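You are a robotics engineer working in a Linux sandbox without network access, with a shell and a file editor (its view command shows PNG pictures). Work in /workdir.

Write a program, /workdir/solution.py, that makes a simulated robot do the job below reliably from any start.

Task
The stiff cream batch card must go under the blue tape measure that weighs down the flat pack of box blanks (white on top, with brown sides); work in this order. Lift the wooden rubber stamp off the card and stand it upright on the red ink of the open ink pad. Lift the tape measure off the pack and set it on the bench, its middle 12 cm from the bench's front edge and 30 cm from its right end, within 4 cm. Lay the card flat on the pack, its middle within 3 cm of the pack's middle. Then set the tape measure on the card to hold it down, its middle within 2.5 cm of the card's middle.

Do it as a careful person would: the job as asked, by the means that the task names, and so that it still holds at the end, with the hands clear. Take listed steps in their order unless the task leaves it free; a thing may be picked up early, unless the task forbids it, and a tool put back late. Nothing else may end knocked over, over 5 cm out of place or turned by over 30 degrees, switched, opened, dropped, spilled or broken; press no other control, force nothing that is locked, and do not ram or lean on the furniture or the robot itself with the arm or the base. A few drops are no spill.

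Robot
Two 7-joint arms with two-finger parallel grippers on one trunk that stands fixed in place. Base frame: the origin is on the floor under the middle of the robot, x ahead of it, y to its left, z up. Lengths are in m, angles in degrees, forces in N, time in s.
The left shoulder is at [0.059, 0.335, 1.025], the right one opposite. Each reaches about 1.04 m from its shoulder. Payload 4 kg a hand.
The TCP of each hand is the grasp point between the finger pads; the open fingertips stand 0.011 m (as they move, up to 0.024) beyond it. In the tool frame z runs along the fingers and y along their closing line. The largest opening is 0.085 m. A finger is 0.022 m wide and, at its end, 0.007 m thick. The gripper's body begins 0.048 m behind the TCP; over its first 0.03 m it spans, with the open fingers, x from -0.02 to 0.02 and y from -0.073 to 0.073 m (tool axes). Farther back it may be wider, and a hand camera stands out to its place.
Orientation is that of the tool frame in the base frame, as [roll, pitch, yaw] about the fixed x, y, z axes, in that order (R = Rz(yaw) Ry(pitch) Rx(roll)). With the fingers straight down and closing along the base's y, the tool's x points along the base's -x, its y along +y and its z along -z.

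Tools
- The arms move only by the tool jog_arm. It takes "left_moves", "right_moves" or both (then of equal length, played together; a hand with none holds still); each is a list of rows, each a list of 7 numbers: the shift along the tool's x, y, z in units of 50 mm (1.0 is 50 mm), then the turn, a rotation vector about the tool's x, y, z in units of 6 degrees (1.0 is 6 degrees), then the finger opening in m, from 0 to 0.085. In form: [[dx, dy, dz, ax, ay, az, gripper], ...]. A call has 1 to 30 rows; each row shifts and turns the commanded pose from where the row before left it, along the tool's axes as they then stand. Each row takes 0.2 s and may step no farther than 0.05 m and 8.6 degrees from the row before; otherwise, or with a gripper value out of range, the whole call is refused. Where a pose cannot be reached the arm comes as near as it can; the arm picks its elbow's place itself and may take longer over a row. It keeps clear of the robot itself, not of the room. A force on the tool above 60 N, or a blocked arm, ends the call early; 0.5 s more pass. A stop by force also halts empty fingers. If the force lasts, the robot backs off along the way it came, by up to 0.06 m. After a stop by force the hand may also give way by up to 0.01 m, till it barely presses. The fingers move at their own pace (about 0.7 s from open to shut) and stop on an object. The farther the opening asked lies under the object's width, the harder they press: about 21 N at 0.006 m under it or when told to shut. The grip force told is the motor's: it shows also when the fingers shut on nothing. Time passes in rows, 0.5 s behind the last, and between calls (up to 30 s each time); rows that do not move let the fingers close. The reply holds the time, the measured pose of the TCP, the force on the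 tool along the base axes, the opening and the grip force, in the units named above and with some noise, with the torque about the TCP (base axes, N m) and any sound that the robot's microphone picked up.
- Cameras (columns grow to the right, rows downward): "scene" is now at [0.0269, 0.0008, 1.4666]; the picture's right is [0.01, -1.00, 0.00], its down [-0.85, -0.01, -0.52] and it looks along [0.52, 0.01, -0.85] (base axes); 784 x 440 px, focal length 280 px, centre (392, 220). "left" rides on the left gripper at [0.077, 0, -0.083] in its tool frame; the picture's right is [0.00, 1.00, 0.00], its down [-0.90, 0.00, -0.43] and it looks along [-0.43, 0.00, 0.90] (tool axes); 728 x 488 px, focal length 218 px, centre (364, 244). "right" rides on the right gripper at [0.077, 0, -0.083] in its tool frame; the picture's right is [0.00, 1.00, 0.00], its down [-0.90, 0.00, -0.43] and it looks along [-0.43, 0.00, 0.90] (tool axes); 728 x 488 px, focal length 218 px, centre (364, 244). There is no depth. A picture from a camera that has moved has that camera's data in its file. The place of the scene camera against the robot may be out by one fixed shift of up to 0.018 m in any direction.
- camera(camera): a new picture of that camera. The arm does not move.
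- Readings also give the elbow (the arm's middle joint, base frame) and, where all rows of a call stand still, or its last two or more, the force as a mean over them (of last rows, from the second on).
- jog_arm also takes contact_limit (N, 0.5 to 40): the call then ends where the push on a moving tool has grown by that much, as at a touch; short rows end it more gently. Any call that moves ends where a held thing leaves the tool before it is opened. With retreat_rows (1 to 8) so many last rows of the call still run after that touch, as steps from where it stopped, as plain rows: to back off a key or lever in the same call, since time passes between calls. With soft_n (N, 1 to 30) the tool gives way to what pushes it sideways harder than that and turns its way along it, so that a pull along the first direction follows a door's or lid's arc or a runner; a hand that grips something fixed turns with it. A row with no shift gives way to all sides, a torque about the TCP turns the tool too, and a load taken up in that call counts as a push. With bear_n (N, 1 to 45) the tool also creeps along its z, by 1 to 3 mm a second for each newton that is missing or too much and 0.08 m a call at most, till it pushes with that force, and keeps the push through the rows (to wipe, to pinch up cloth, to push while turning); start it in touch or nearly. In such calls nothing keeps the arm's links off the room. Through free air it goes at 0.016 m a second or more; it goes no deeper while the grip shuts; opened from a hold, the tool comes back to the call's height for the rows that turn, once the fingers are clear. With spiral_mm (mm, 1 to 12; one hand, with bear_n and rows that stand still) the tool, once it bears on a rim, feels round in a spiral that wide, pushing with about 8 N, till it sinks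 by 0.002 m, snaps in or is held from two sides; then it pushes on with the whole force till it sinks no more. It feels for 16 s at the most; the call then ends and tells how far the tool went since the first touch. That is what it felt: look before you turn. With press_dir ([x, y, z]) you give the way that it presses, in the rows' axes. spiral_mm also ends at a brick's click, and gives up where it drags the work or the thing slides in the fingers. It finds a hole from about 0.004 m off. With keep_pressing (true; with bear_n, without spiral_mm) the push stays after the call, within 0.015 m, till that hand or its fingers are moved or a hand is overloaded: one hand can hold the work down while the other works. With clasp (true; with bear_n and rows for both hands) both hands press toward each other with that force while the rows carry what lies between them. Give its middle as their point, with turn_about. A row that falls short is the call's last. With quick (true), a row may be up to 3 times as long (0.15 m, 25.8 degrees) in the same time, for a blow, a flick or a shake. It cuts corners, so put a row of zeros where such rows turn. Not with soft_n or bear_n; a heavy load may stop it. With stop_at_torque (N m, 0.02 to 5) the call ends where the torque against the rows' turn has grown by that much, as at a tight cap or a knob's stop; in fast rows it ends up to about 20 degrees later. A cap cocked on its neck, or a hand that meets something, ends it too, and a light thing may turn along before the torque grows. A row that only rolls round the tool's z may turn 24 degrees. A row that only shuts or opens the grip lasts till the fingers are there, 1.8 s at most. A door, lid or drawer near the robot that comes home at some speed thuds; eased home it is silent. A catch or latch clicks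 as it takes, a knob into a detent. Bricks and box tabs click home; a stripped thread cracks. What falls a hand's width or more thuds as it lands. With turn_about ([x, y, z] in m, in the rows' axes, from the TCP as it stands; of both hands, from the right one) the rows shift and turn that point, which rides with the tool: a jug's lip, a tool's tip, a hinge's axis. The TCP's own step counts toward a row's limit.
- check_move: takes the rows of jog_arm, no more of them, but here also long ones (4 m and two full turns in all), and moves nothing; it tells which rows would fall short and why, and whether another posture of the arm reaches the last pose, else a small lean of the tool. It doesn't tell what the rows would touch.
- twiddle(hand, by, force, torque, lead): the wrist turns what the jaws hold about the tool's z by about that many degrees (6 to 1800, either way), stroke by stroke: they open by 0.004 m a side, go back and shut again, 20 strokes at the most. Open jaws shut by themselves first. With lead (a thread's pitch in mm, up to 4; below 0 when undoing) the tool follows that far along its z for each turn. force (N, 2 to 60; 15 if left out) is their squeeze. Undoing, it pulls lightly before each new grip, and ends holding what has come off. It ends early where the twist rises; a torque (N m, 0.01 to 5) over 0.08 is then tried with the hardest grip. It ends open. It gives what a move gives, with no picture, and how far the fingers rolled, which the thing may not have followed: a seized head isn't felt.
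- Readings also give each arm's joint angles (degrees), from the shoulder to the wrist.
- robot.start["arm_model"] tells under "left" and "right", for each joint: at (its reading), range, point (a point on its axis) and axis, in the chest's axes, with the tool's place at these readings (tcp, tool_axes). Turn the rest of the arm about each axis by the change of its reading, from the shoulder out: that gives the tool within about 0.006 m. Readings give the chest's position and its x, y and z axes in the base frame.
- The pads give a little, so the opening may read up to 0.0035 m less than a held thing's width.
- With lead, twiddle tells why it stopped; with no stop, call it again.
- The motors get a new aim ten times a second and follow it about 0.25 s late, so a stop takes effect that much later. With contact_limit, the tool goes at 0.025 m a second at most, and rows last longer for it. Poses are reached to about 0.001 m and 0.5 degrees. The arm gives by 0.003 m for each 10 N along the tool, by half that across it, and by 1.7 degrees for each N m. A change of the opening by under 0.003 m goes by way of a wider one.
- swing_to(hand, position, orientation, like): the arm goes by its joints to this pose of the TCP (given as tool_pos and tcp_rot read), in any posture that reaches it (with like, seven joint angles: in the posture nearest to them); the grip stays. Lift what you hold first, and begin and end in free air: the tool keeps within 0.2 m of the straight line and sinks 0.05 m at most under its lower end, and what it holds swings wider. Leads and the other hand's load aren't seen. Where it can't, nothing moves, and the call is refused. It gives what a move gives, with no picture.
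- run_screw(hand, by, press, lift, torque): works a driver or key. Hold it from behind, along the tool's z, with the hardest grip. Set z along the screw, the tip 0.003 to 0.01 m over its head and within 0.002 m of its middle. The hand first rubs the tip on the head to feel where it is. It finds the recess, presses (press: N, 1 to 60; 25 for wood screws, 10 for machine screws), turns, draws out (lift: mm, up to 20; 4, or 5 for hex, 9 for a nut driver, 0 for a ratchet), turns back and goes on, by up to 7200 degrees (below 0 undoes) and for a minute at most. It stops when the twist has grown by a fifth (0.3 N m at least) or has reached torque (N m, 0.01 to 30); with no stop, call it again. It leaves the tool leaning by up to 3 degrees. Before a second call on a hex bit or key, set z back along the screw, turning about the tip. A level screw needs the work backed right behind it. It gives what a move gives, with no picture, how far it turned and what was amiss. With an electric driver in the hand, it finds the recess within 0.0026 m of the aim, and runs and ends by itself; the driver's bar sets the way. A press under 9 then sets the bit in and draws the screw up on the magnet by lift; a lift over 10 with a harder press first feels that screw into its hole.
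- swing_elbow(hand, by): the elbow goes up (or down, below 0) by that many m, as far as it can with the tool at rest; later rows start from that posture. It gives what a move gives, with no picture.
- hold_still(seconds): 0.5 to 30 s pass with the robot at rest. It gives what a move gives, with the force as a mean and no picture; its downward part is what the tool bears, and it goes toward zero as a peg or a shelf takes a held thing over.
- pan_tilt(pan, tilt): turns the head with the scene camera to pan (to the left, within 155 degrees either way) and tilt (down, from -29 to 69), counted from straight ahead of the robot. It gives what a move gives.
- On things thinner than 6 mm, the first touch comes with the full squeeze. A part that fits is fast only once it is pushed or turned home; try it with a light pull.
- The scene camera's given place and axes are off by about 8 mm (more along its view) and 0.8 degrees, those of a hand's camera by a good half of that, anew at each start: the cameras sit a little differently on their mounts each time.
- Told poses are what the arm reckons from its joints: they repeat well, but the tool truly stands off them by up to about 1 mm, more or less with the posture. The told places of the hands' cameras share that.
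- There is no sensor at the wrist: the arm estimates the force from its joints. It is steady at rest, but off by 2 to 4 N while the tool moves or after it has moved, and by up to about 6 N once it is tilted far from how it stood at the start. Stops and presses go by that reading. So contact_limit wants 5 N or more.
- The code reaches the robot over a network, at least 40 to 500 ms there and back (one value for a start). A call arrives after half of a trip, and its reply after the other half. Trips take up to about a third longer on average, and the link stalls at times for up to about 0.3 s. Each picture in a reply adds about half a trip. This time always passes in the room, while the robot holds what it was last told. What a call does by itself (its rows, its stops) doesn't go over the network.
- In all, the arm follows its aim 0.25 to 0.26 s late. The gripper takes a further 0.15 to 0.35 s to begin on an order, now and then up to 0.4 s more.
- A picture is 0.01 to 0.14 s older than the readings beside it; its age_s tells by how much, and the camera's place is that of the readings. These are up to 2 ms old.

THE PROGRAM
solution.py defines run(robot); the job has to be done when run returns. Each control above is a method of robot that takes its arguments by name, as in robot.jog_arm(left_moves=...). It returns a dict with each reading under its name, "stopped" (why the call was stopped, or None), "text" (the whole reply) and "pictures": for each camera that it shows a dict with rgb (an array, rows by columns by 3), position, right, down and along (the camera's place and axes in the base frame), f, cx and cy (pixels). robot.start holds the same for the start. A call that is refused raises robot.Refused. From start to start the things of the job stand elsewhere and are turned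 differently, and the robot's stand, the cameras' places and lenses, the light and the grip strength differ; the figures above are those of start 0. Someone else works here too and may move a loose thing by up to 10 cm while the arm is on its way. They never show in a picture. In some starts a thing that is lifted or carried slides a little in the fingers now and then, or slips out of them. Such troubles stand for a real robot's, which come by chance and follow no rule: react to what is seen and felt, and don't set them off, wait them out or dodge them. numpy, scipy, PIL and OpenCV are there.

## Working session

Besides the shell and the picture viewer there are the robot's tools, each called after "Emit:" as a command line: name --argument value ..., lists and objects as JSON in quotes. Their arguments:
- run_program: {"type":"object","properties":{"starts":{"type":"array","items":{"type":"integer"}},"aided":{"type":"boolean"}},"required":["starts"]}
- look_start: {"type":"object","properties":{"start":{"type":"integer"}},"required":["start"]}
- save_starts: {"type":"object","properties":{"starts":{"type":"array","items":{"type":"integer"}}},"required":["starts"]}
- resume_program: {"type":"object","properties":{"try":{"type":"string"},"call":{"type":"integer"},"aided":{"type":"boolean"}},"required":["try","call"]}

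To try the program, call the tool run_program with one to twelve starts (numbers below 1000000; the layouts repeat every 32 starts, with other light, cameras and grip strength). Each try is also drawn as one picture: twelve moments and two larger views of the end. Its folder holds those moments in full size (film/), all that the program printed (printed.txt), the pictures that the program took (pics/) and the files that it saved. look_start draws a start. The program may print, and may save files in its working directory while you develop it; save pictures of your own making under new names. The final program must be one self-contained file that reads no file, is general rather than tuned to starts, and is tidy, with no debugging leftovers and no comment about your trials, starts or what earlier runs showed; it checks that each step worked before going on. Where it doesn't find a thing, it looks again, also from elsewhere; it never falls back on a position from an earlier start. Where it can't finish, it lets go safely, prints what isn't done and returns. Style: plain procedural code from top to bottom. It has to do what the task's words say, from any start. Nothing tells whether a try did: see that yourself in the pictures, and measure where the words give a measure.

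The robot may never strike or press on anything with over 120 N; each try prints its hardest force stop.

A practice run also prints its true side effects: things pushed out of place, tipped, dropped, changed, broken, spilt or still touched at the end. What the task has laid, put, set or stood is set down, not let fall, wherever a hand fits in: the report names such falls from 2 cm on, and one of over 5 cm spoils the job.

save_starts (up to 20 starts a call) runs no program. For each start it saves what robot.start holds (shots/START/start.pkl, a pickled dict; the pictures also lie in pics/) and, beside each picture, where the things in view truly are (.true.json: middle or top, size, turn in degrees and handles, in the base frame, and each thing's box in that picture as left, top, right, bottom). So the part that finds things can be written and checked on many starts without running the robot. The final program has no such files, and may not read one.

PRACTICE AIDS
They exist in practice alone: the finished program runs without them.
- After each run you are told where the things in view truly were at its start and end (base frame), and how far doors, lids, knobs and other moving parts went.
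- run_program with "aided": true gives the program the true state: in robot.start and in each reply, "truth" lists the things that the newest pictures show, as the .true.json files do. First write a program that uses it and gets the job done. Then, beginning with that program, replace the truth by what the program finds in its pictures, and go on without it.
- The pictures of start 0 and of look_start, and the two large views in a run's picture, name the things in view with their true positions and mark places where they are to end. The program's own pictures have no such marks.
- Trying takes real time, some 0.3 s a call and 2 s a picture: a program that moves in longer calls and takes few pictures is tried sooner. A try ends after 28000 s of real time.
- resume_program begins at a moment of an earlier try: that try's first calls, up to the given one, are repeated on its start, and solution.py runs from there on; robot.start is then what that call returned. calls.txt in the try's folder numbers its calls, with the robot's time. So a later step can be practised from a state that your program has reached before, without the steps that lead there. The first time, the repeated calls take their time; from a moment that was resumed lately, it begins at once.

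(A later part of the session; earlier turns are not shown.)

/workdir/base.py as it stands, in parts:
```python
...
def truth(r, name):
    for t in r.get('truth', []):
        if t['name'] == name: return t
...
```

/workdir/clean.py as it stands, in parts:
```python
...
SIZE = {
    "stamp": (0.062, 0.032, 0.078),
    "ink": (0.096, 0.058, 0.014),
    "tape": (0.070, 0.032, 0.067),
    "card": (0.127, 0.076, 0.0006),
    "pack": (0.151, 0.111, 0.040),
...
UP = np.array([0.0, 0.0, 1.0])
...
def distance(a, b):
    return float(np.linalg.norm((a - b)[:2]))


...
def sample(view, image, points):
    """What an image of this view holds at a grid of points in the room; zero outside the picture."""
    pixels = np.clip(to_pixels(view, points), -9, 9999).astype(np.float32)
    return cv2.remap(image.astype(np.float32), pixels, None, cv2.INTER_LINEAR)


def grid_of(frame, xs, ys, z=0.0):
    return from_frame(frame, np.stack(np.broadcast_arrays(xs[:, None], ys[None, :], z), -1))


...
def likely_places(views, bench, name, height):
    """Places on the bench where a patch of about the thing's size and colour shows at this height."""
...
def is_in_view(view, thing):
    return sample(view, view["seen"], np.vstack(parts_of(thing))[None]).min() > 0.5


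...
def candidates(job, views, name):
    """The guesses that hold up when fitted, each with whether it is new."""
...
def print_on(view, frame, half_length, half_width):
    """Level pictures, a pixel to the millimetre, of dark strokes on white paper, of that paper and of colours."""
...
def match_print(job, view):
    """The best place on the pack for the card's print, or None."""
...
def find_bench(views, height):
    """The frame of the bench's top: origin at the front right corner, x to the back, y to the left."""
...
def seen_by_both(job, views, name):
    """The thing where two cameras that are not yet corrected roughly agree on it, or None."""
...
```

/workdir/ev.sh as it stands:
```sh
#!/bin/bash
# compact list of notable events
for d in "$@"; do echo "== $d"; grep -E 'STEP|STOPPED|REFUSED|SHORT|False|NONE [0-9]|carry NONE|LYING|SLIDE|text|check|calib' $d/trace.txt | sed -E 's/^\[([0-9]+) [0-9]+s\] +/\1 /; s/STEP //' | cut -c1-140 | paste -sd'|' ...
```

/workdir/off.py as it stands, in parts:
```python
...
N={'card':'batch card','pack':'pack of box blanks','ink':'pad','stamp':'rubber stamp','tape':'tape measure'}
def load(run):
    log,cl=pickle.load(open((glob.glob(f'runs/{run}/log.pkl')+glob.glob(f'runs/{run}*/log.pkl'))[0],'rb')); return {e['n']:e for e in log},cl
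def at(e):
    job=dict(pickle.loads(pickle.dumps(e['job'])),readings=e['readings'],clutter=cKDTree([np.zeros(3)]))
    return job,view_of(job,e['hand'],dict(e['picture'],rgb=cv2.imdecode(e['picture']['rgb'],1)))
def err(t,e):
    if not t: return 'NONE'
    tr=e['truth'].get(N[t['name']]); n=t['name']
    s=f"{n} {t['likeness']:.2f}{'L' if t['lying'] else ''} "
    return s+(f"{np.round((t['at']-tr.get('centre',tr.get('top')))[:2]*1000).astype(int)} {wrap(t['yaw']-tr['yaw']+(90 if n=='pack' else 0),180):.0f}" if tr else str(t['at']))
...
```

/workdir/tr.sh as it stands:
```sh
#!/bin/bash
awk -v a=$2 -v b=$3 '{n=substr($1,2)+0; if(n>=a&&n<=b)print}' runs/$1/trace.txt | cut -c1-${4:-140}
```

Emit:
run_program --starts '[96,68,69,70,71,72,73,74,75,76,77,78]' --aided true

```text
start 96: the program ran to its end; ended at 403 s after 223 calls; force stops 0; side effects: none; picture: runs/026_start96/film.png
truly, at the start (base frame, m): rubber stamp middle [0.64, -0.03, 0.82], turned -90.0 degrees; pad top [0.755, -0.159, 0.794], turned 7.0 degrees; tape measure middle [0.7, 0.21, 0.853], turned -90.0 degrees; checking bench top top [0.69, 0.3, 0.78], turned -90.0 degrees; batch card middle [0.64, -0.03, 0.78], turned -90.0 degrees; pack of box blanks middle [0.7, 0.25, 0.8], turned 0.0 degrees; ink pad middle [0.751, -0.123, 0.788], turned 7.0 degrees
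truly, at the end (base frame, m): rubber stamp middle [0.753, -0.157, 0.833], turned -174.0 degrees; pad top [0.755, -0.159, 0.794], turned 7.0 degrees; tape measure middle [0.7, 0.235, 0.854], turned -29.0 degrees; checking bench top top [0.69, 0.3, 0.78], turned -90.0 degrees; batch card middle [0.698, 0.236, 0.82], turned -90.0 degrees; pack of box blanks middle [0.7, 0.25, 0.8], turned 0.0 degrees
truly, parts that move: sample box flap turns from 0 (shut) to 150 (open) degrees: -0 at the start, -0 to -0 on the way, -0 at the end; empty bulb box flap turns from 0 (shut) to 150 (open) degrees: 125 at the start, 125 to 125 on the way, 125 at the end; empty bulb box flap turns from 0 (shut) to 150 (open) degrees: 125 at the start, 125 to 125 on the way, 125 at the end; empty bulb box flap turns from 0 (shut) to 150 (open) degrees: 125 at the start, 125 to 125 on the way, 125 at the end; spray bottle trigger turns from 0 (shut) to 20 (open) degrees: -0 at the start, -0 to -0 on the way, -0 at the end; voltage dial turns from 0 (shut) to 120 (open) degrees: 60 at the start, 60 to 60 on the way, 60 at the end; print button slides from 0 (shut) to 4 (open) mm: -0 at the start, -0 to -0 on the way, -0 at the end
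Done.
6 steps [223 403s] END cpu 37

start 68: the program ran to its end; ended at 389 s after 218 calls; force stops 0; side effects: none; picture: runs/026_start68/film.png
truly, at the start (base frame, m): rubber stamp middle [0.54, 0.02, 0.82], turned -90.0 degrees; pad top [0.674, -0.078, 0.794], turned -105.0 degrees; tape measure middle [0.6, 0.26, 0.853], turned -90.0 degrees; checking bench top top [0.59, 0.35, 0.78], turned -90.0 degrees; batch card middle [0.54, 0.02, 0.78], turned -90.0 degrees; pack of box blanks middle [0.6, 0.3, 0.8], turned 0.0 degrees; ink pad middle [0.709, -0.087, 0.788], turned -105.0 degrees; sample box flap middle [0.767, 0.18, 0.876], turned to -0.0 degrees (shut 0.0, open 150.0)
truly, at the end (base frame, m): rubber stamp middle [0.676, -0.078, 0.833], turned -107.0 degrees; pad top [0.674, -0.078, 0.794], turned -105.0 degrees; tape measure middle [0.599, 0.285, 0.854], turned -60.0 degrees; checking bench top top [0.59, 0.35, 0.78], turned -90.0 degrees; batch card middle [0.6, 0.286, 0.82], turned -90.0 degrees; pack of box blanks middle [0.6, 0.3, 0.8], turned 0.0 degrees; empty bulb box flap middle [0.813, 0.34, 0.901], turned to 125.0 degrees (shut 0.0, open 150.0); light bulb middle [0.769, 0.527, 0.83], turned -70.0 degrees; empty bulb box middle [0.77, 0.34, 0.828], turned -90.0 degrees; empty bulb box flap middle [0.813, 0.26, 0.901], turned to 125.0 degrees (shut 0.0, open 150.0); light bulb middle [0.769, 0.589, 0.83], turned -90.0 degrees; empty bulb box middle [0.77, 0.26, 0.828], turned -90.0 degrees; sponge middle [0.78, -0.33, 0.796]; sample box flap middle [0.767, 0.18, 0.876], turned to -0.0 degrees (shut 0.0, open 150.0); light bulb middle [0.769, 0.651, 0.83], turned -110.0 degrees
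truly, parts that move: sample box flap turns from 0 (shut) to 150 (open) degrees: -0 at the start, -0 to -0 on the way, -0 at the end; empty bulb box flap turns from 0 (shut) to 150 (open) degrees: 125 at the start, 125 to 125 on the way, 125 at the end; empty bulb box flap turns from 0 (shut) to 150 (open) degrees: 125 at the start, 125 to 125 on the way, 125 at the end; empty bulb box flap turns from 0 (shut) to 150 (open) degrees: 125 at the start, 125 to 125 on the way, 125 at the end; print button slides from 0 (shut) to 4 (open) mm: -0 at the start, -0 to -0 on the way, -0 at the end
Done.
6 steps [218 389s] END cpu 37

start 69: the program ran to its end; ended at 318 s after 207 calls; force stops 0; side effects: none; picture: runs/026_start69/film.png
truly, at the start (base frame, m): rubber stamp middle [0.59, -0.03, 0.82], turned -90.0 degrees; pad top [0.733, -0.012, 0.794], turned -104.0 degrees; tape measure middle [0.65, 0.21, 0.853], turned -90.0 degrees; checking bench top top [0.64, 0.3, 0.78], turned -90.0 degrees; batch card middle [0.59, -0.03, 0.78], turned -90.0 degrees; pack of box blanks middle [0.65, 0.25, 0.8], turned 0.0 degrees; sample box flap middle [0.817, 0.13, 0.876], turned to -0.0 degrees (shut 0.0, open 150.0); empty bulb box middle [0.82, 0.21, 0.828], turned -90.0 degrees; empty bulb box flap middle [0.863, 0.21, 0.901], turned to 125.0 degrees (shut 0.0, open 150.0); empty bulb box middle [0.82, 0.29, 0.828], turned -90.0 degrees; empty bulb box flap middle [0.863, 0.29, 0.901], turned to 125.0 degrees (shut 0.0, open 150.0); sample box middle [0.82, 0.13, 0.828], turned -90.0 degrees; ink pad middle [0.768, -0.021, 0.788], turned -104.0 degrees
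truly, at the end (base frame, m): rubber stamp middle [0.736, -0.014, 0.833], turned -101.0 degrees; pad top [0.733, -0.012, 0.794], turned -104.0 degrees; tape measure middle [0.655, 0.237, 0.854], turned -120.0 degrees; checking bench top top [0.64, 0.3, 0.78], turned -90.0 degrees; batch card middle [0.653, 0.234, 0.82], turned -90.0 degrees; pack of box blanks middle [0.65, 0.25, 0.8], turned 0.0 degrees; light bulb middle [0.819, 0.477, 0.83], turned -70.0 degrees; light bulb middle [0.819, 0.539, 0.83], turned -90.0 degrees; empty bulb box flap middle [0.863, 0.29, 0.901], turned to 125.0 degrees (shut 0.0, open 150.0)
truly, parts that move: sample box flap turns from 0 (shut) to 150 (open) degrees: -0 at the start, -0 to -0 on the way, -0 at the end; empty bulb box flap turns from 0 (shut) to 150 (open) degrees: 125 at the start, 125 to 125 on the way, 125 at the end; empty bulb box flap turns from 0 (shut) to 150 (open) degrees: 125 at the start, 125 to 125 on the way, 125 at the end; empty bulb box flap turns from 0 (shut) to 150 (open) degrees: 125 at the start, 125 to 125 on the way, 125 at the end; print button slides from 0 (shut) to 4 (open) mm: -0 at the start, -0 to -0 on the way, -0 at the end; voltage dial turns from 0 (shut) to 120 (open) degrees: 60 at the start, 60 to 60 on the way, 60 at the end; spray bottle trigger turns from 0 (shut) to 20 (open) degrees: -0 at the start, -0 to -0 on the way, -0 at the end
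Done.
7 steps [207 318s] END cpu 37

start 70: the program ran to its end; ended at 316 s after 208 calls; force stops 0; side effects: none; picture: runs/026_start70/film.png
truly, at the start (base frame, m): rubber stamp middle [0.59, -0.03, 0.82], turned -90.0 degrees; pad top [0.725, -0.133, 0.794], turned -83.0 degrees; tape measure middle [0.65, 0.21, 0.853], turned -90.0 degrees; checking bench top top [0.64, 0.3, 0.78], turned -90.0 degrees; batch card middle [0.59, -0.03, 0.78], turned -90.0 degrees; pack of box blanks middle [0.65, 0.25, 0.8], turned 0.0 degrees; ink pad middle [0.761, -0.128, 0.788], turned -83.0 degrees; sample box flap middle [0.817, 0.13, 0.876], turned to -0.0 degrees (shut 0.0, open 150.0); sponge middle [0.83, -0.38, 0.796]
truly, at the end (base frame, m): rubber stamp middle [0.725, -0.133, 0.833], turned -82.0 degrees; pad top [0.725, -0.133, 0.794], turned -83.0 degrees; tape measure middle [0.649, 0.234, 0.854], turned -59.0 degrees; checking bench top top [0.64, 0.3, 0.78], turned -90.0 degrees; batch card middle [0.648, 0.236, 0.82], turned -89.0 degrees; pack of box blanks middle [0.65, 0.25, 0.8], turned 0.0 degrees; light bulb middle [0.819, 0.477, 0.83], turned -70.0 degrees; light bulb middle [0.819, 0.539, 0.83], turned -90.0 degrees
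truly, parts that move: sample box flap turns from 0 (shut) to 150 (open) degrees: -0 at the start, -0 to -0 on the way, -0 at the end; empty bulb box flap turns from 0 (shut) to 150 (open) degrees: 125 at the start, 125 to 125 on the way, 125 at the end; empty bulb box flap turns from 0 (shut) to 150 (open) degrees: 125 at the start, 125 to 125 on the way, 125 at the end; empty bulb box flap turns from 0 (shut) to 150 (open) degrees: 125 at the start, 125 to 125 on the way, 125 at the end; print button slides from 0 (shut) to 4 (open) mm: -0 at the start, -0 to -0 on the way, -0 at the end; voltage dial turns from 0 (shut) to 120 (open) degrees: 60 at the start, 60 to 60 on the way, 60 at the end; spray bottle trigger turns from 0 (shut) to 20 (open) degrees: -0 at the start, -0 to -0 on the way, -0 at the end
Done.
6 steps [208 316s] END cpu 36

start 71: the program ran to its end; ended at 355 s after 231 calls; force stops 0; side effects: none; picture: runs/026_start71/film.png
truly, at the start (base frame, m): rubber stamp middle [0.64, -0.08, 0.82], turned -90.0 degrees; pad top [0.916, -0.213, 0.794], turned -178.0 degrees; tape measure middle [0.7, 0.16, 0.853], turned -90.0 degrees; batch card middle [0.64, -0.08, 0.78], turned -90.0 degrees; pack of box blanks middle [0.7, 0.2, 0.8], turned 0.0 degrees
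truly, at the end (base frame, m): rubber stamp middle [0.921, -0.213, 0.833], turned -176.0 degrees; pad top [0.916, -0.213, 0.794], turned -178.0 degrees; tape measure middle [0.701, 0.188, 0.854], turned -121.0 degrees; checking bench top top [0.69, 0.25, 0.78], turned -90.0 degrees; batch card middle [0.7, 0.187, 0.82], turned -90.0 degrees; pack of box blanks middle [0.7, 0.2, 0.8], turned 0.0 degrees
truly, parts that move: sample box flap turns from 0 (shut) to 150 (open) degrees: -0 at the start, -0 to -0 on the way, -0 at the end; empty bulb box flap turns from 0 (shut) to 150 (open) degrees: 125 at the start, 125 to 125 on the way, 125 at the end; empty bulb box flap turns from 0 (shut) to 150 (open) degrees: 125 at the start, 125 to 125 on the way, 125 at the end; spray bottle trigger turns from 0 (shut) to 20 (open) degrees: -0 at the start, -0 to -0 on the way, -0 at the end; empty bulb box flap turns from 0 (shut) to 150 (open) degrees: 125 at the start, 125 to 125 on the way, 125 at the end; print button slides from 0 (shut) to 4 (open) mm: -0 at the start, -0 to -0 on the way, -0 at the end; voltage dial turns from 0 (shut) to 120 (open) degrees: 60 at the start, 60 to 60 on the way, 60 at the end
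Done.
8 steps [231 355s] END cpu 37

start 72: the program ran to its end; ended at 375 s after 223 calls; force stops 0; side effects: none; picture: runs/026_start72/film.png
truly, at the start (base frame, m): rubber stamp middle [0.59, -0.08, 0.82], turned -90.0 degrees; pad top [0.779, -0.017, 0.794], turned -178.0 degrees; tape measure middle [0.65, 0.16, 0.853], turned -90.0 degrees; checking bench top top [0.64, 0.25, 0.78], turned -90.0 degrees; batch card middle [0.59, -0.08, 0.78], turned -90.0 degrees; pack of box blanks middle [0.65, 0.2, 0.8], turned 0.0 degrees; sample box flap middle [0.817, 0.08, 0.876], turned to -0.0 degrees (shut 0.0, open 150.0); empty bulb box flap middle [0.863, 0.24, 0.901], turned to 125.0 degrees (shut 0.0, open 150.0); empty bulb box middle [0.82, 0.24, 0.828], turned -90.0 degrees; empty bulb box flap middle [0.863, 0.16, 0.901], turned to 125.0 degrees (shut 0.0, open 150.0); empty bulb box middle [0.82, 0.16, 0.828], turned -90.0 degrees; sample box middle [0.82, 0.08, 0.828], turned -90.0 degrees; light bulb middle [0.819, 0.427, 0.83], turned -70.0 degrees
truly, at the end (base frame, m): rubber stamp middle [0.779, -0.017, 0.833], turned -178.0 degrees; pad top [0.779, -0.017, 0.794], turned -178.0 degrees; tape measure middle [0.649, 0.186, 0.854], turned -120.0 degrees; checking bench top top [0.64, 0.25, 0.78], turned -90.0 degrees; batch card middle [0.649, 0.185, 0.82], turned -90.0 degrees; pack of box blanks middle [0.65, 0.2, 0.8], turned 0.0 degrees; light bulb middle [0.819, 0.427, 0.83], turned -70.0 degrees; light bulb middle [0.819, 0.489, 0.83], turned -90.0 degrees; light bulb middle [0.819, 0.551, 0.83], turned -110.0 degrees
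truly, parts that move: sample box flap turns from 0 (shut) to 150 (open) degrees: -0 at the start, -0 to -0 on the way, -0 at the end; empty bulb box flap turns from 0 (shut) to 150 (open) degrees: 125 at the start, 125 to 125 on the way, 125 at the end; empty bulb box flap turns from 0 (shut) to 150 (open) degrees: 125 at the start, 125 to 125 on the way, 125 at the end; empty bulb box flap turns from 0 (shut) to 150 (open) degrees: 125 at the start, 125 to 125 on the way, 125 at the end; print button slides from 0 (shut) to 4 (open) mm: -0 at the start, -0 to -0 on the way, -0 at the end; printer lid turns from 0 (shut) to 100 (open) degrees: -0 at the start, -0 to -0 on the way, -0 at the end; voltage dial turns from 0 (shut) to 120 (open) degrees: 60 at the start, 60 to 60 on the way, 60 at the end; spray bottle trigger turns from 0 (shut) to 20 (open) degrees: -0 at the start, -0 to -0 on the way, -0 at the end
Done.
7 steps [223 374s] END cpu 37

start 73: the program ran to its end; ended at 39 s after 18 calls; force stops 0; side effects: none; picture: runs/026_start73/film.png
truly, at the start (base frame, m): rubber stamp middle [0.64, -0.08, 0.82], turned -90.0 degrees; pad top [0.884, -0.248, 0.794], turned -50.0 degrees; tape measure middle [0.7, 0.16, 0.853], turned -90.0 degrees; checking bench top top [0.69, 0.25, 0.78], turned -90.0 degrees; batch card middle [0.64, -0.08, 0.78], turned -90.0 degrees; pack of box blanks middle [0.7, 0.2, 0.8], turned 0.0 degrees
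truly, at the end (base frame, m): rubber stamp middle [0.64, -0.08, 0.82], turned -90.0 degrees; pad top [0.884, -0.248, 0.794], turned -50.0 degrees; tape measure middle [0.7, 0.16, 0.853], turned -90.0 degrees; checking bench top top [0.69, 0.25, 0.78], turned -90.0 degrees; batch card middle [0.64, -0.08, 0.78], turned -90.0 degrees; pack of box blanks middle [0.7, 0.2, 0.8], turned 0.0 degrees
Stopped: cannot make out the bench and the things on it
Not done: the stamp on the ink; the card on the pack; the tape measure on the card.
0 steps [18 39s] END cpu 3

start 74: the program ran to its end; ended at 368 s after 219 calls; force stops 0; side effects: none; picture: runs/026_start74/film.png
truly, at the start (base frame, m): rubber stamp middle [0.59, -0.08, 0.82], turned -90.0 degrees; pad top [0.792, -0.28, 0.794], turned -69.0 degrees; tape measure middle [0.65, 0.16, 0.853], turned -90.0 degrees; checking bench top top [0.64, 0.25, 0.78], turned -90.0 degrees; batch card middle [0.59, -0.08, 0.78], turned -90.0 degrees; pack of box blanks middle [0.65, 0.2, 0.8], turned 0.0 degrees; sample box flap middle [0.817, 0.08, 0.876], turned to -0.0 degrees (shut 0.0, open 150.0); sample box middle [0.82, 0.08, 0.828], turned -90.0 degrees; empty bulb box middle [0.82, 0.16, 0.828], turned -90.0 degrees
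truly, at the end (base frame, m): rubber stamp middle [0.792, -0.278, 0.833], turned -68.0 degrees; pad top [0.792, -0.28, 0.794], turned -69.0 degrees; tape measure middle [0.646, 0.187, 0.854], turned -119.0 degrees; checking bench top top [0.64, 0.25, 0.78], turned -90.0 degrees; batch card middle [0.646, 0.185, 0.82], turned -89.0 degrees; pack of box blanks middle [0.65, 0.2, 0.8], turned 0.0 degrees; light bulb middle [0.819, 0.427, 0.83], turned -70.0 degrees; light bulb middle [0.819, 0.489, 0.83], turned -90.0 degrees; light bulb middle [0.819, 0.551, 0.83], turned -110.0 degrees
truly, parts that move: sample box flap turns from 0 (shut) to 150 (open) degrees: -0 at the start, -0 to -0 on the way, -0 at the end; empty bulb box flap turns from 0 (shut) to 150 (open) degrees: 125 at the start, 125 to 125 on the way, 125 at the end; empty bulb box flap turns from 0 (shut) to 150 (open) degrees: 125 at the start, 125 to 125 on the way, 125 at the end; empty bulb box flap turns from 0 (shut) to 150 (open) degrees: 125 at the start, 125 to 125 on the way, 125 at the end; spray bottle trigger turns from 0 (shut) to 20 (open) degrees: -0 at the start, -0 to -0 on the way, -0 at the end; print button slides from 0 (shut) to 4 (open) mm: -0 at the start, -0 to -0 on the way, -0 at the end; voltage dial turns from 0 (shut) to 120 (open) degrees: 60 at the start, 60 to 60 on the way, 60 at the end
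Done.
7 steps [219 368s] END cpu 38

start 75: the program ran to its end; ended at 536 s after 338 calls; force stops 0; side effects: none; picture: runs/026_start75/film.png
truly, at the start (base frame, m): rubber stamp middle [0.59, 0.02, 0.82], turned -90.0 degrees; pad top [0.866, -0.106, 0.794], turned 85.0 degrees; tape measure middle [0.65, 0.26, 0.853], turned -90.0 degrees; checking bench top top [0.64, 0.35, 0.78], turned -90.0 degrees; batch card middle [0.59, 0.02, 0.78], turned -90.0 degrees; pack of box blanks middle [0.65, 0.3, 0.8], turned 0.0 degrees; sponge middle [0.83, -0.33, 0.796]; ink pad middle [0.83, -0.103, 0.788], turned 85.0 degrees; sample box flap middle [0.817, 0.18, 0.876], turned to -0.0 degrees (shut 0.0, open 150.0)
truly, at the end (base frame, m): rubber stamp middle [0.87, -0.104, 0.833], turned -93.0 degrees; pad top [0.866, -0.106, 0.794], turned 85.0 degrees; tape measure middle [0.641, 0.304, 0.854], turned 87.0 degrees; checking bench top top [0.64, 0.35, 0.78], turned -90.0 degrees; batch card middle [0.641, 0.307, 0.82], turned -89.0 degrees; pack of box blanks middle [0.65, 0.3, 0.8], turned 0.0 degrees; light bulb middle [0.819, 0.527, 0.83], turned -70.0 degrees; empty bulb box flap middle [0.863, 0.34, 0.901], turned to 125.0 degrees (shut 0.0, open 150.0); empty bulb box middle [0.82, 0.34, 0.828], turned -90.0 degrees
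truly, parts that move: sample box flap turns from 0 (shut) to 150 (open) degrees: -0 at the start, -0 to -0 on the way, -0 at the end; empty bulb box flap turns from 0 (shut) to 150 (open) degrees: 125 at the start, 125 to 125 on the way, 125 at the end; empty bulb box flap turns from 0 (shut) to 150 (open) degrees: 125 at the start, 125 to 125 on the way, 125 at the end; empty bulb box flap turns from 0 (shut) to 150 (open) degrees: 125 at the start, 125 to 125 on the way, 125 at the end; print button slides from 0 (shut) to 4 (open) mm: -0 at the start, -0 to -0 on the way, -0 at the end; voltage dial turns from 0 (shut) to 120 (open) degrees: 60 at the start, 60 to 60 on the way, 60 at the end; check scale tare button slides from 0 (shut) to 2 (open) mm: -0 at the start, -0 to -0 on the way, -0 at the end
Done.
9 steps [338 536s] END cpu 84

start 76: the program ran to its end; ended at 338 s after 212 calls; force stops 0; side effects: none; picture: runs/026_start76/film.png
truly, at the start (base frame, m): rubber stamp middle [0.59, -0.08, 0.82], turned -90.0 degrees; pad top [0.824, -0.222, 0.794], turned -95.0 degrees; tape measure middle [0.65, 0.16, 0.853], turned -90.0 degrees; checking bench top top [0.64, 0.25, 0.78], turned -90.0 degrees; batch card middle [0.59, -0.08, 0.78], turned -90.0 degrees; pack of box blanks middle [0.65, 0.2, 0.8], turned 0.0 degrees; sample box flap middle [0.817, 0.08, 0.876], turned to -0.0 degrees (shut 0.0, open 150.0)
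truly, at the end (base frame, m): rubber stamp middle [0.825, -0.223, 0.833], turned -96.0 degrees; pad top [0.824, -0.222, 0.794], turned -95.0 degrees; tape measure middle [0.652, 0.19, 0.854], turned -120.0 degrees; checking bench top top [0.64, 0.25, 0.78], turned -90.0 degrees; batch card middle [0.65, 0.187, 0.82], turned -89.0 degrees; pack of box blanks middle [0.65, 0.2, 0.8], turned 0.0 degrees; light bulb middle [0.819, 0.427, 0.83], turned -70.0 degrees; light bulb middle [0.819, 0.489, 0.83], turned -90.0 degrees; light bulb middle [0.819, 0.551, 0.83], turned -110.0 degrees
truly, parts that move: sample box flap turns from 0 (shut) to 150 (open) degrees: -0 at the start, -0 to -0 on the way, -0 at the end; empty bulb box flap turns from 0 (shut) to 150 (open) degrees: 125 at the start, 125 to 125 on the way, 125 at the end; empty bulb box flap turns from 0 (shut) to 150 (open) degrees: 125 at the start, 125 to 125 on the way, 125 at the end; empty bulb box flap turns from 0 (shut) to 150 (open) degrees: 125 at the start, 125 to 125 on the way, 125 at the end; spray bottle trigger turns from 0 (shut) to 20 (open) degrees: -0 at the start, -0 to -0 on the way, -0 at the end; print button slides from 0 (shut) to 4 (open) mm: -0 at the start, -0 to -0 on the way, -0 at the end; voltage dial turns from 0 (shut) to 120 (open) degrees: 60 at the start, 60 to 60 on the way, 60 at the end
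Done.
7 steps [212 338s] END cpu 37

start 77: the program ran to its end; ended at 325 s after 218 calls; force stops 0; side effects: none; picture: runs/026_start77/film.png
truly, at the start (base frame, m): rubber stamp middle [0.54, -0.03, 0.82], turned -90.0 degrees; pad top [0.726, -0.096, 0.794], turned -2.0 degrees; tape measure middle [0.6, 0.21, 0.853], turned -90.0 degrees; checking bench top top [0.59, 0.3, 0.78], turned -90.0 degrees; batch card middle [0.54, -0.03, 0.78], turned -90.0 degrees; pack of box blanks middle [0.6, 0.25, 0.8], turned 0.0 degrees; sample box flap middle [0.767, 0.13, 0.876], turned to -0.0 degrees (shut 0.0, open 150.0); ink pad middle [0.727, -0.06, 0.788], turned -2.0 degrees; empty bulb box flap middle [0.813, 0.21, 0.901], turned to 125.0 degrees (shut 0.0, open 150.0); empty bulb box middle [0.77, 0.21, 0.828], turned -90.0 degrees; sample box middle [0.77, 0.13, 0.828], turned -90.0 degrees; empty bulb box flap middle [0.813, 0.29, 0.901], turned to 125.0 degrees (shut 0.0, open 150.0)
truly, at the end (base frame, m): rubber stamp middle [0.722, -0.093, 0.833], turned 178.0 degrees; pad top [0.726, -0.096, 0.794], turned -2.0 degrees; tape measure middle [0.599, 0.235, 0.854], turned -121.0 degrees; checking bench top top [0.59, 0.3, 0.78], turned -90.0 degrees; batch card middle [0.6, 0.235, 0.82], turned -90.0 degrees; pack of box blanks middle [0.6, 0.25, 0.8], turned 0.0 degrees; light bulb middle [0.769, 0.477, 0.83], turned -70.0 degrees; light bulb middle [0.769, 0.539, 0.83], turned -90.0 degrees; empty bulb box flap middle [0.813, 0.29, 0.901], turned to 125.0 degrees (shut 0.0, open 150.0); empty bulb box middle [0.77, 0.29, 0.828], turned -90.0 degrees; sponge middle [0.78, -0.38, 0.796]; light bulb middle [0.769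, 0.601, 0.83], turned -110.0 degrees; empty bulb box flap middle [0.813, 0.21, 0.901], turned to 125.0 degrees (shut 0.0, open 150.0); empty bulb box middle [0.77, 0.21, 0.828], turned -90.0 degrees
truly, parts that move: sample box flap turns from 0 (shut) to 150 (open) degrees: -0 at the start, -0 to -0 on the way, -0 at the end; empty bulb box flap turns from 0 (shut) to 150 (open) degrees: 125 at the start, 125 to 125 on the way, 125 at the end; empty bulb box flap turns from 0 (shut) to 150 (open) degrees: 125 at the start, 125 to 125 on the way, 125 at the end; empty bulb box flap turns from 0 (shut) to 150 (open) degrees: 125 at the start, 125 to 125 on the way, 125 at the end; spray bottle trigger turns from 0 (shut) to 20 (open) degrees: -0 at the start, -0 to -0 on the way, -0 at the end; print button slides from 0 (shut) to 4 (open) mm: -0 at the start, -0 to -0 on the way, -0 at the end
Done.
6 steps [218 325s] END cpu 38

start 78: the program ran to its end; ended at 396 s after 241 calls; force stops 0; side effects: none; picture: runs/026_start78/film.png
truly, at the start (base frame, m): rubber stamp middle [0.59, 0.02, 0.82], turned -90.0 degrees; pad top [0.766, -0.007, 0.794], turned -29.0 degrees; tape measure middle [0.65, 0.26, 0.853], turned -90.0 degrees; checking bench top top [0.64, 0.35, 0.78], turned -90.0 degrees; batch card middle [0.59, 0.02, 0.78], turned -90.0 degrees; pack of box blanks middle [0.65, 0.3, 0.8], turned 0.0 degrees; sample box flap middle [0.817, 0.18, 0.876], turned to -0.0 degrees (shut 0.0, open 150.0); empty bulb box flap middle [0.863, 0.26, 0.901], turned to 125.0 degrees (shut 0.0, open 150.0); empty bulb box middle [0.82, 0.26, 0.828], turned -90.0 degrees; empty bulb box flap middle [0.863, 0.34, 0.901], turned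 to 125.0 degrees (shut 0.0, open 150.0); empty bulb box middle [0.82, 0.34, 0.828], turned -90.0 degrees; sample box middle [0.82, 0.18, 0.828], turned -90.0 degrees
truly, at the end (base frame, m): rubber stamp middle [0.765, -0.007, 0.833], turned -28.0 degrees; pad top [0.766, -0.007, 0.794], turned -29.0 degrees; tape measure middle [0.648, 0.284, 0.854], turned -58.0 degrees; checking bench top top [0.64, 0.35, 0.78], turned -90.0 degrees; batch card middle [0.649, 0.284, 0.82], turned -89.0 degrees; pack of box blanks middle [0.65, 0.3, 0.8], turned 0.0 degrees; light bulb middle [0.819, 0.527, 0.83], turned -70.0 degrees; empty bulb box flap middle [0.863, 0.34, 0.901], turned to 125.0 degrees (shut 0.0, open 150.0); empty bulb box middle [0.82, 0.34, 0.828], turned -90.0 degrees
truly, parts that move: sample box flap turns from 0 (shut) to 150 (open) degrees: -0 at the start, -0 to -0 on the way, -0 at the end; empty bulb box flap turns from 0 (shut) to 150 (open) degrees: 125 at the start, 125 to 125 on the way, 125 at the end; empty bulb box flap turns from 0 (shut) to 150 (open) degrees: 125 at the start, 125 to 125 on the way, 125 at the end; empty bulb box flap turns from 0 (shut) to 150 (open) degrees: 125 at the start, 125 to 125 on the way, 125 at the end; print button slides from 0 (shut) to 4 (open) mm: -0 at the start, -0 to -0 on the way, -0 at the end; voltage dial turns from 0 (shut) to 120 (open) degrees: 60 at the start, 60 to 60 on the way, 60 at the end; spray bottle trigger turns from 0 (shut) to 20 (open) degrees: -0 at the start, -0 to -0 on the way, -0 at the end
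Done.
7 steps [241 396s] END cpu 45
```

```bash
cd /workdir && ./ev.sh runs/026* | cut -c1-700
```

```text
== runs/026_start68
27 calib 21 1.0 z 0.7782|27 stand_stamp_on_ink|59 set_tape_aside|107 push_card_to_edge|122 lift_card_onto_pack|144 push_card_onto_pack|159 set_tape_on_card
== runs/026_start69
19 calib 21 1.0 z 0.776|19 stand_stamp_on_ink|47 set_tape_aside|91 push_card_to_edge|101 push_card_to_edge|116 lift_card_onto_pack|138 push_card_onto_pack|153 set_tape_on_card
== runs/026_start70
18 calib 21 1.0 z 0.7798|18 stand_stamp_on_ink|50 set_tape_aside|97 push_card_to_edge|112 lift_card_onto_pack|134 push_card_onto_pack|149 set_tape_on_card
== runs/026_start71
19 calib 20 1.0 z 0.7805|19 stand_stamp_on_ink|57 set_tape_aside|101 push_card_to_edge|110 push_card_to_edge|125 lift_card_onto_pack|147 push_card_onto_pack|162 set_tape_on_card|181 set_tape_on_card
== runs/026_start72
19 calib 21 1.0 z 0.7792|19 stand_stamp_on_ink|45 stand_stamp_on_ink|73 set_tape_aside|117 push_card_to_edge|130 STOPPED stopped in row 2 (right hand): the held thing left the tool; the commanded pose is now the measured one|133 lift_card_onto_pack|155 push_card_onto_pack|170 set_tape_on_card
== runs/026_start73

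== runs/026_start74
19 calib 20 1.0 z 0.783|19 stand_stamp_on_ink|57 set_tape_aside|102 push_card_to_edge|111 push_card_to_edge|126 lift_card_onto_pack|148 push_card_onto_pack|163 set_tape_on_card
== runs/026_start75
19 calib 20 1.0 z 0.7799|19 stand_stamp_on_ink|62 set_tape_aside|111 push_card_to_edge|126 lift_card_onto_pack|148 push_card_onto_pack|163 set_tape_on_card|290 set_tape_on_card|293 pick_up False 0.0851|295 set_tape_on_card|298 pick_up False 0.0851|300 set_tape_on_card
== runs/026_start76
18 calib 20 1.0 z 0.7794|18 stand_stamp_on_ink|54 set_tape_aside|98 push_card_to_edge|107 push_card_to_edge|123 lift_card_onto_pack|145 push_card_onto_pack|160 set_tape_on_card
== runs/026_start77
26 calib 20 1.0 z 0.7806|26 stand_stamp_on_ink|64 set_tape_aside|95 SLIDE 0.04|112 push_card_to_edge|127 lift_card_onto_pack|150 push_card_onto_pack|165 set_tape_on_card
== runs/026_start78
18 calib 20 1.0 z 0.7801|18 stand_stamp_on_ink|52 set_tape_aside|101 push_card_to_edge|116 lift_card_onto_pack|138 push_card_onto_pack|153 set_tape_on_card|164 SLIDE 0.03|207 set_tape_on_card
== runs/026_start96
27 calib 21 1.0 z 0.781|27 stand_stamp_on_ink|65 set_tape_aside|115 push_card_to_edge|130 lift_card_onto_pack|152 push_card_onto_pack|167 set_tape_on_card
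```

```bash
cd /workdir && cat runs/026_start73/trace.txt | cut -c1-200; ./tr.sh 026_start75 163 338 | cut -c1-130 | grep -v 'sight pack'; ./tr.sh 026_start78 153 215 | cut -c1-130 | grep -v 'sight pack'
```

```text
[18 39s] END cpu 3
[163 280s]    sight card 2 [0.638 0.306 0.82 ] 92 L=0.94 err [-3 -1] 1
[163 280s] STEP set_tape_on_card
[164 280s]    choose left 2.66 [120. -30.  -0.] [122. -30.   0.]  [ 0.62  -0.211  0.82 ]
[166 288s]    sight tape left [ 0.617 -0.209  0.78 ] 120 L=0.76 err [-2  0] 0
[169 290s]    sight tape 2 [ 0.617 -0.209  0.78 ] 120 L=0.81 err [-2  0] 0
[171 296s]    pick_up True 0.032
[172 296s]    carry 1.01 rise 0.025 [122. -30.   0.]
[205 321s]    sight card left [0.639 0.305 0.82 ] 92 L=0.94 err [-2 -2] 1
[211 326s]    sight card 2 [0.639 0.318 0.82 ] 92 L=0.84 err [-2 11] 1
[212 326s]    carry 1.01 rise 0.025 [122. -30.   0.]
[219 334s]    sight card left [0.638 0.305 0.82 ] 92 L=0.94 err [-3 -2] 1
[220 334s]    carry 1.01 rise 0.025 [122. -30.   0.]
[223 338s]    sight card left [0.639 0.306 0.82 ] 92 L=0.93 err [-2 -1] 1
[229 342s]    sight card 2 [0.639 0.319 0.82 ] 92 L=0.83 err [-2 12] 1
[230 342s]    carry 1.01 rise 0.025 [122. -30.   0.]
[237 351s]    sight card left [0.639 0.305 0.82 ] 92 L=0.95 err [-2 -2] 1
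[238 351s]    carry 1.01 rise 0.025 [122. -30.   0.]
[241 355s]    sight card left [0.639 0.306 0.82 ] 92 L=0.95 err [-2 -1] 1
[247 360s]    sight card 2 [0.639 0.318 0.82 ] 92 L=0.83 err [-2 11] 1
[248 360s]    carry 1.01 rise 0.025 [122. -30.   0.]
[255 369s]    sight card left [0.639 0.305 0.82 ] 92 L=0.94 err [-2 -2] 1
[257 376s]    touch [0.5959 0.3857 0.861 ] [1.4, 0.6, -1.3] 0.032
[261 383s]    truth tape m [0.529 0.519 0.814] yaw 113.0 d [-68 133 -64] tilt 103
[261 383s]    sight card left [0.64  0.305 0.82 ] 92 L=0.96 err [-1 -2] 1
[261 383s]    sight tape left NONE
[263 388s]    sight card 2 [0.64  0.305 0.82 ] 92 L=0.96 err [-1 -2] 1
[263 388s]    sight tape 2 NONE
[265 396s]    sight card 2 [0.64  0.305 0.82 ] 92 L=0.96 err [-1 -2] 1
[265 396s]    sight tape 2 NONE
[270 410s]    sight tape 2 NONE
[274 417s]    sight card 2 [0.643 0.306 0.82 ] 92 L=0.96 err [ 2 -1] 1
[274 417s]    sight tape 2 NONE
[277 429s]    sight card 2 [0.64  0.305 0.82 ] 92 L=0.97 err [-1 -2] 1
[277 429s]    sight tape 2 NONE
[282 444s]    sight tape 2 NONE
[286 453s]    sight card 2 [0.64  0.305 0.82 ] 92 L=0.97 err [-1 -2] 1
[286 453s]    sight tape 2 [0.522 0.527 0.78 ] 129 L=0.66 err [-7  8] 16
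[290 465s]    sight tape 2 [0.524 0.524 0.78 ] 127 L=0.55 err [-5  5] 14
[290 465s] STEP set_tape_on_card
[291 465s]    choose left 2.45 [127. -10.   0.] [122. -10.   0.]  [0.524 0.524 0.82 ]
[293 468s]    sight tape left NONE
[293 468s]    pick_up False 0.0851
[295 472s]    sight tape left [0.526 0.52  0.78 ] 120 L=0.72 err [-3  1] 7
[295 472s] STEP set_tape_on_card
[296 472s]    choose left 2.53 [300. -10.   0.] [272. -10.   0.]  [0.526 0.52  0.82 ]
[298 476s]    sight tape left NONE
[298 476s]    pick_up False 0.0851
[300 481s]    sight tape left [0.526 0.52  0.78 ] 121 L=0.71 err [-3  1] 8
[300 481s] STEP set_tape_on_card
[301 481s]    choose left 2.79 [121. -30.   0.] [ 92. -30.  -0.]  [0.526 0.52  0.82 ]
[303 485s]    sight tape left [0.524 0.52  0.78 ] 120 L=0.66 err [-5  1] 7
[306 488s]    sight tape 2 NONE
[308 494s]    pick_up True 0.0371
[309 494s]    carry 1.14 rise 0.025 [ 92. -30.  -0.]
[322 503s]    sight card left [0.639 0.306 0.82 ] 92 L=0.95 err [-2 -1] 1
[328 508s]    sight card 2 [0.638 0.316 0.82 ] 92 L=0.81 err [-3  9] 1
[330 516s]    touch [0.6398 0.3066 0.8613] [0.5, -1.6, -1.7] 0.0371
[334 524s]    truth tape m [0.641 0.304 0.854] yaw 87.0 d [  1   0 -25] tilt 103
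[334 524s]    sight card left [0.638 0.306 0.82 ] 92 L=0.94 err [-3 -1] 1
[334 524s]    sight tape left [0.64  0.305 0.82 ] 92 L=0.89 err [-1  1] 5
[337 532s]    sight ink right [ 0.866 -0.108  0.78 ] 86 L=0.96 err [ 0 -2] 1
[337 532s]    sight stamp right [ 0.87  -0.105  0.794] 87 L=0.99 err [ 0 -1] 0
[338 536s] END cpu 84
[153 279s]    sight card 2 [0.648 0.284 0.82 ] 90 L=0.97 err [-1 -1] 0
[153 279s] STEP set_tape_on_card
[154 279s]    choose left 2.64 [120. -30.  -0.] [120. -30.  -0.]  [ 0.62  -0.194  0.82 ]
[156 288s]    sight tape left [ 0.619 -0.196  0.78 ] 120 L=0.83 err [-1 -1] 0
[159 290s]    sight tape 2 [ 0.619 -0.197  0.78 ] 121 L=0.83 err [-1 -2] 1
[161 296s]    pick_up True 0.0319
[162 296s]    carry 1.0 rise 0.025 [120. -30.  -0.]
[164 298s]    SLIDE 0.03
[166 299s]    carry 1.0 rise 0.025 [120. -30.  -0.]
[195 322s]    sight card left [0.649 0.284 0.82 ] 90 L=0.97 err [ 0 -1] 0
[201 328s]    sight card 2 NONE
[203 336s]    touch [0.649  0.2838 0.9074] [-0.3, 2.2, -1.9] 0.0319
[207 342s]    truth tape m [0.659 0.268 0.854] yaw -59.0 d [ -1   2 -11] tilt 1
[207 342s]    sight card left [0.649 0.283 0.82 ] 92 L=0.89 err [ 0 -1] 0
[207 342s]    sight tape left [0.658 0.268 0.82 ] 120 L=0.90 err [-1  0] -1
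[207 342s] STEP set_tape_on_card
[208 342s]    choose left 2.32 [120. -10.   0.] [121. -10.   0.]  [0.658 0.268 0.86 ]
[210 347s]    sight tape left [0.658 0.266 0.82 ] 120 L=0.90 err [-1 -2] -1
[213 350s]    sight tape 2 [0.658 0.266 0.82 ] 120 L=0.86 err [-1 -2] -1
[215 356s]    pick_up True 0.0319
```

```bash
cd /workdir && cat > t25.py <<'EOF'
from off import *
log,_=load(sys.argv[1]); es=list(log.values()); ims=[]
for a,b in zip(es[0:6:2],es[1:6:2]):
    job,va=at(a); _,vb=at(b); views=[va,vb]; job['things']={}
    bench=find_bench(views,0.78); print(a['n'],bench and (bench['at'],round(bench['yaw'],1)),round(va['level'],2),round(vb['level'],2))
    if bench:
        job['bench']=bench
        for name in ('pack','ink','card'):
            t=seen_by_both(job,views,name); print('  ',name,err(t,b),[[err(t,b) for t,_ in candidates(job,[v],name)] for v in views])
            if t: job['things'][name]=t
    ims.append(np.hstack([cv2.resize(v['rgb'][:,:,::-1],None,fx=0.75,fy=0.75,interpolation=cv2.INTER_AREA)[:260] for v in views]))
cv2.imwrite('view/m.png',np.vstack(ims))
EOF
python t25.py 026_start73
```

```text
3 (array([ 0.551, -0.604,  0.78 ]), np.float64(0.3)) 0.62 0.69
   pack pack 0.94 [-2 -2] 0 [['pack 0.97 [-4  9] 0'], ['pack 0.94 [-2 -2] 0']]
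   ink ink 0.99 [-6 15] 0 [['ink 0.99 [-6 15] 0'], ['ink 0.95 [-1  2] 0']]
   card NONE [['card 0.61 [303 143] 86'], []]
7 (array([ 0.55 , -0.603,  0.78 ]), np.float64(0.5)) 0.6 0.69
   pack pack 0.97 [-6  7] 0 [['pack 0.97 [-6  7] 0'], []]
   ink ink 0.94 [-3  2] 1 [['ink 1.00 [-8 14] 0'], ['ink 0.94 [-3  2] 1']]
   card NONE [['card 0.52 [301 127] 81'], []]
11 (array([ 0.551, -0.603,  0.78 ]), np.float64(0.2)) 0.66 0.66
   pack pack 0.99 [-1 10] 0 [['pack 0.99 [-1 10] 0'], []]
   ink NONE [[], ['ink 0.99 [2 1] 0']]
   card card 0.98 [ 0 -1] 0 [['card 0.99 [ 0 11] 0'], ['card 0.98 [ 0 -1] 0']]
```

View /workdir/view/m.png

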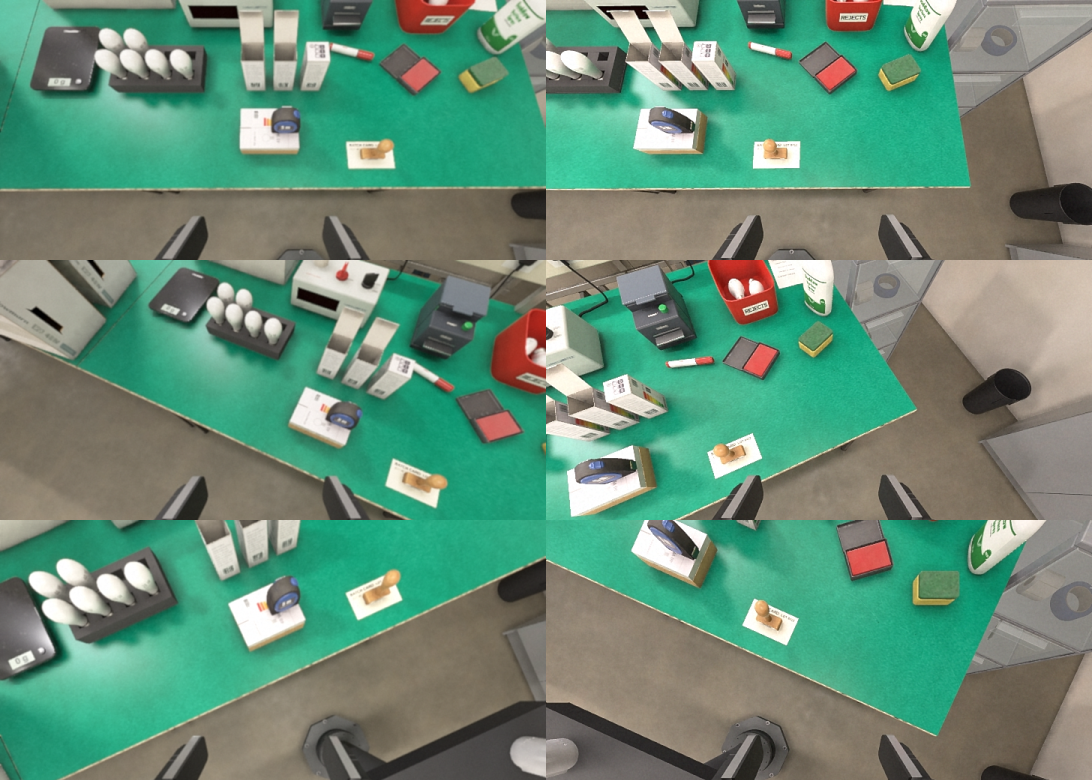

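```bash
cd /workdir && cat > t26.py <<'EOF'
from off import *
log,_=load(sys.argv[1]); ims=[]
for n in map(int,sys.argv[2:]):
    e=log[n]; job,v=at(e); pack=job['things']['pack']; top=dict(pack,at=pack['at']+0.04*UP)
    m=match_print(job,v); print(n,e['hand'],err(m,e))
    g=grid_of(top,np.arange(-100,101,0.5)/1000,np.arange(-75,76,0.5)/1000)
    im=np.uint8(np.dstack([sample(v,v['rgb'][...,c]*(0.5+0.5*v['seen']),g) for c in (2,1,0)]))
    s,b,c=print_on(v,top,100,75); st=cv2.resize(np.uint8(np.dstack([b*90,np.clip(s*900,0,255),np.clip(s*900,0,255)])),im.shape[1::-1])
    ims.append(np.vstack([im,st]))
p=cv2.resize(np.uint8(np.clip(job['print']*900,0,255)),None,fx=2,fy=2); z=np.zeros_like(ims[0][:,:150]); z[:p.shape[0],:p.shape[1]]=p[...,None]
cv2.imwrite('view/m.png',np.hstack(ims+[z]))
EOF
python t26.py 026_start75 205 210 211
cat > t27.py <<'EOF'
from off import *
seen=set(); bad=[]; N_=0
for p in sorted(glob.glob('runs/0*/log.pkl'),reverse=True):
    run=p.split('/')[1]; s=run.split('start')[1]
    log,_=load(run)
    if s in seen or not log or min(log)>8 or run<'014': continue
    seen.add(s); es=list(log.values()); truth=max((e['truth'] for e in es[:8]),key=len)
    for e in es[:2]:
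        job,v=at(e); job['bench']=find_bench([at(x)[1] for x in es[:2]],0.78)
        for name in ('card','pack','ink'):
            if N[name] not in truth: continue
            tr=truth[N[name]]; c=np.array(tr.get('centre',tr.get('top')))
            if not is_in_view(v,dict(name=name,at=np.array([*c[:2],0.78]),yaw=tr['yaw']+(90 if name=='pack' else 0),lying=False)): continue
            d=[distance(q,c) for q in likely_places([v],job['bench'],name,SIZE[name][2]*0.7)]
            bad.append((name,int(np.argmin(d)) if d and min(d)<0.035 else 99,round(min(d,default=9),3),s))
for name in ('card','pack','ink'):
    r=[b for b in bad if b[0]==name]; print(name,len(r),np.unique([b[1] for b in r],return_counts=True),np.percentile([b[2] for b in r],[50,90,100]))
EOF
python t27.py
```

```text
205 left card 0.94 [-2 -2] 1
210 left card 0.18 [  4 -21] -30
211 right card 0.84 [-2 11] 1Traceback (most recent call last):
  File "/workdir/t27.py", line 5, in <module>
    log,_=load(run)
          ~~~~^^^^^
  File "/workdir/off.py", line 7, in load
    log,cl=pickle.load(open((glob.glob(f'runs/{run}/log.pkl')+glob.glob(f'runs/{run}*/log.pkl'))[0],'rb')); return {e['n']:e for e in log},cl
                                                                                                                    ~^^^^^
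TypeError: tuple indices must be integers or slices, not str
```

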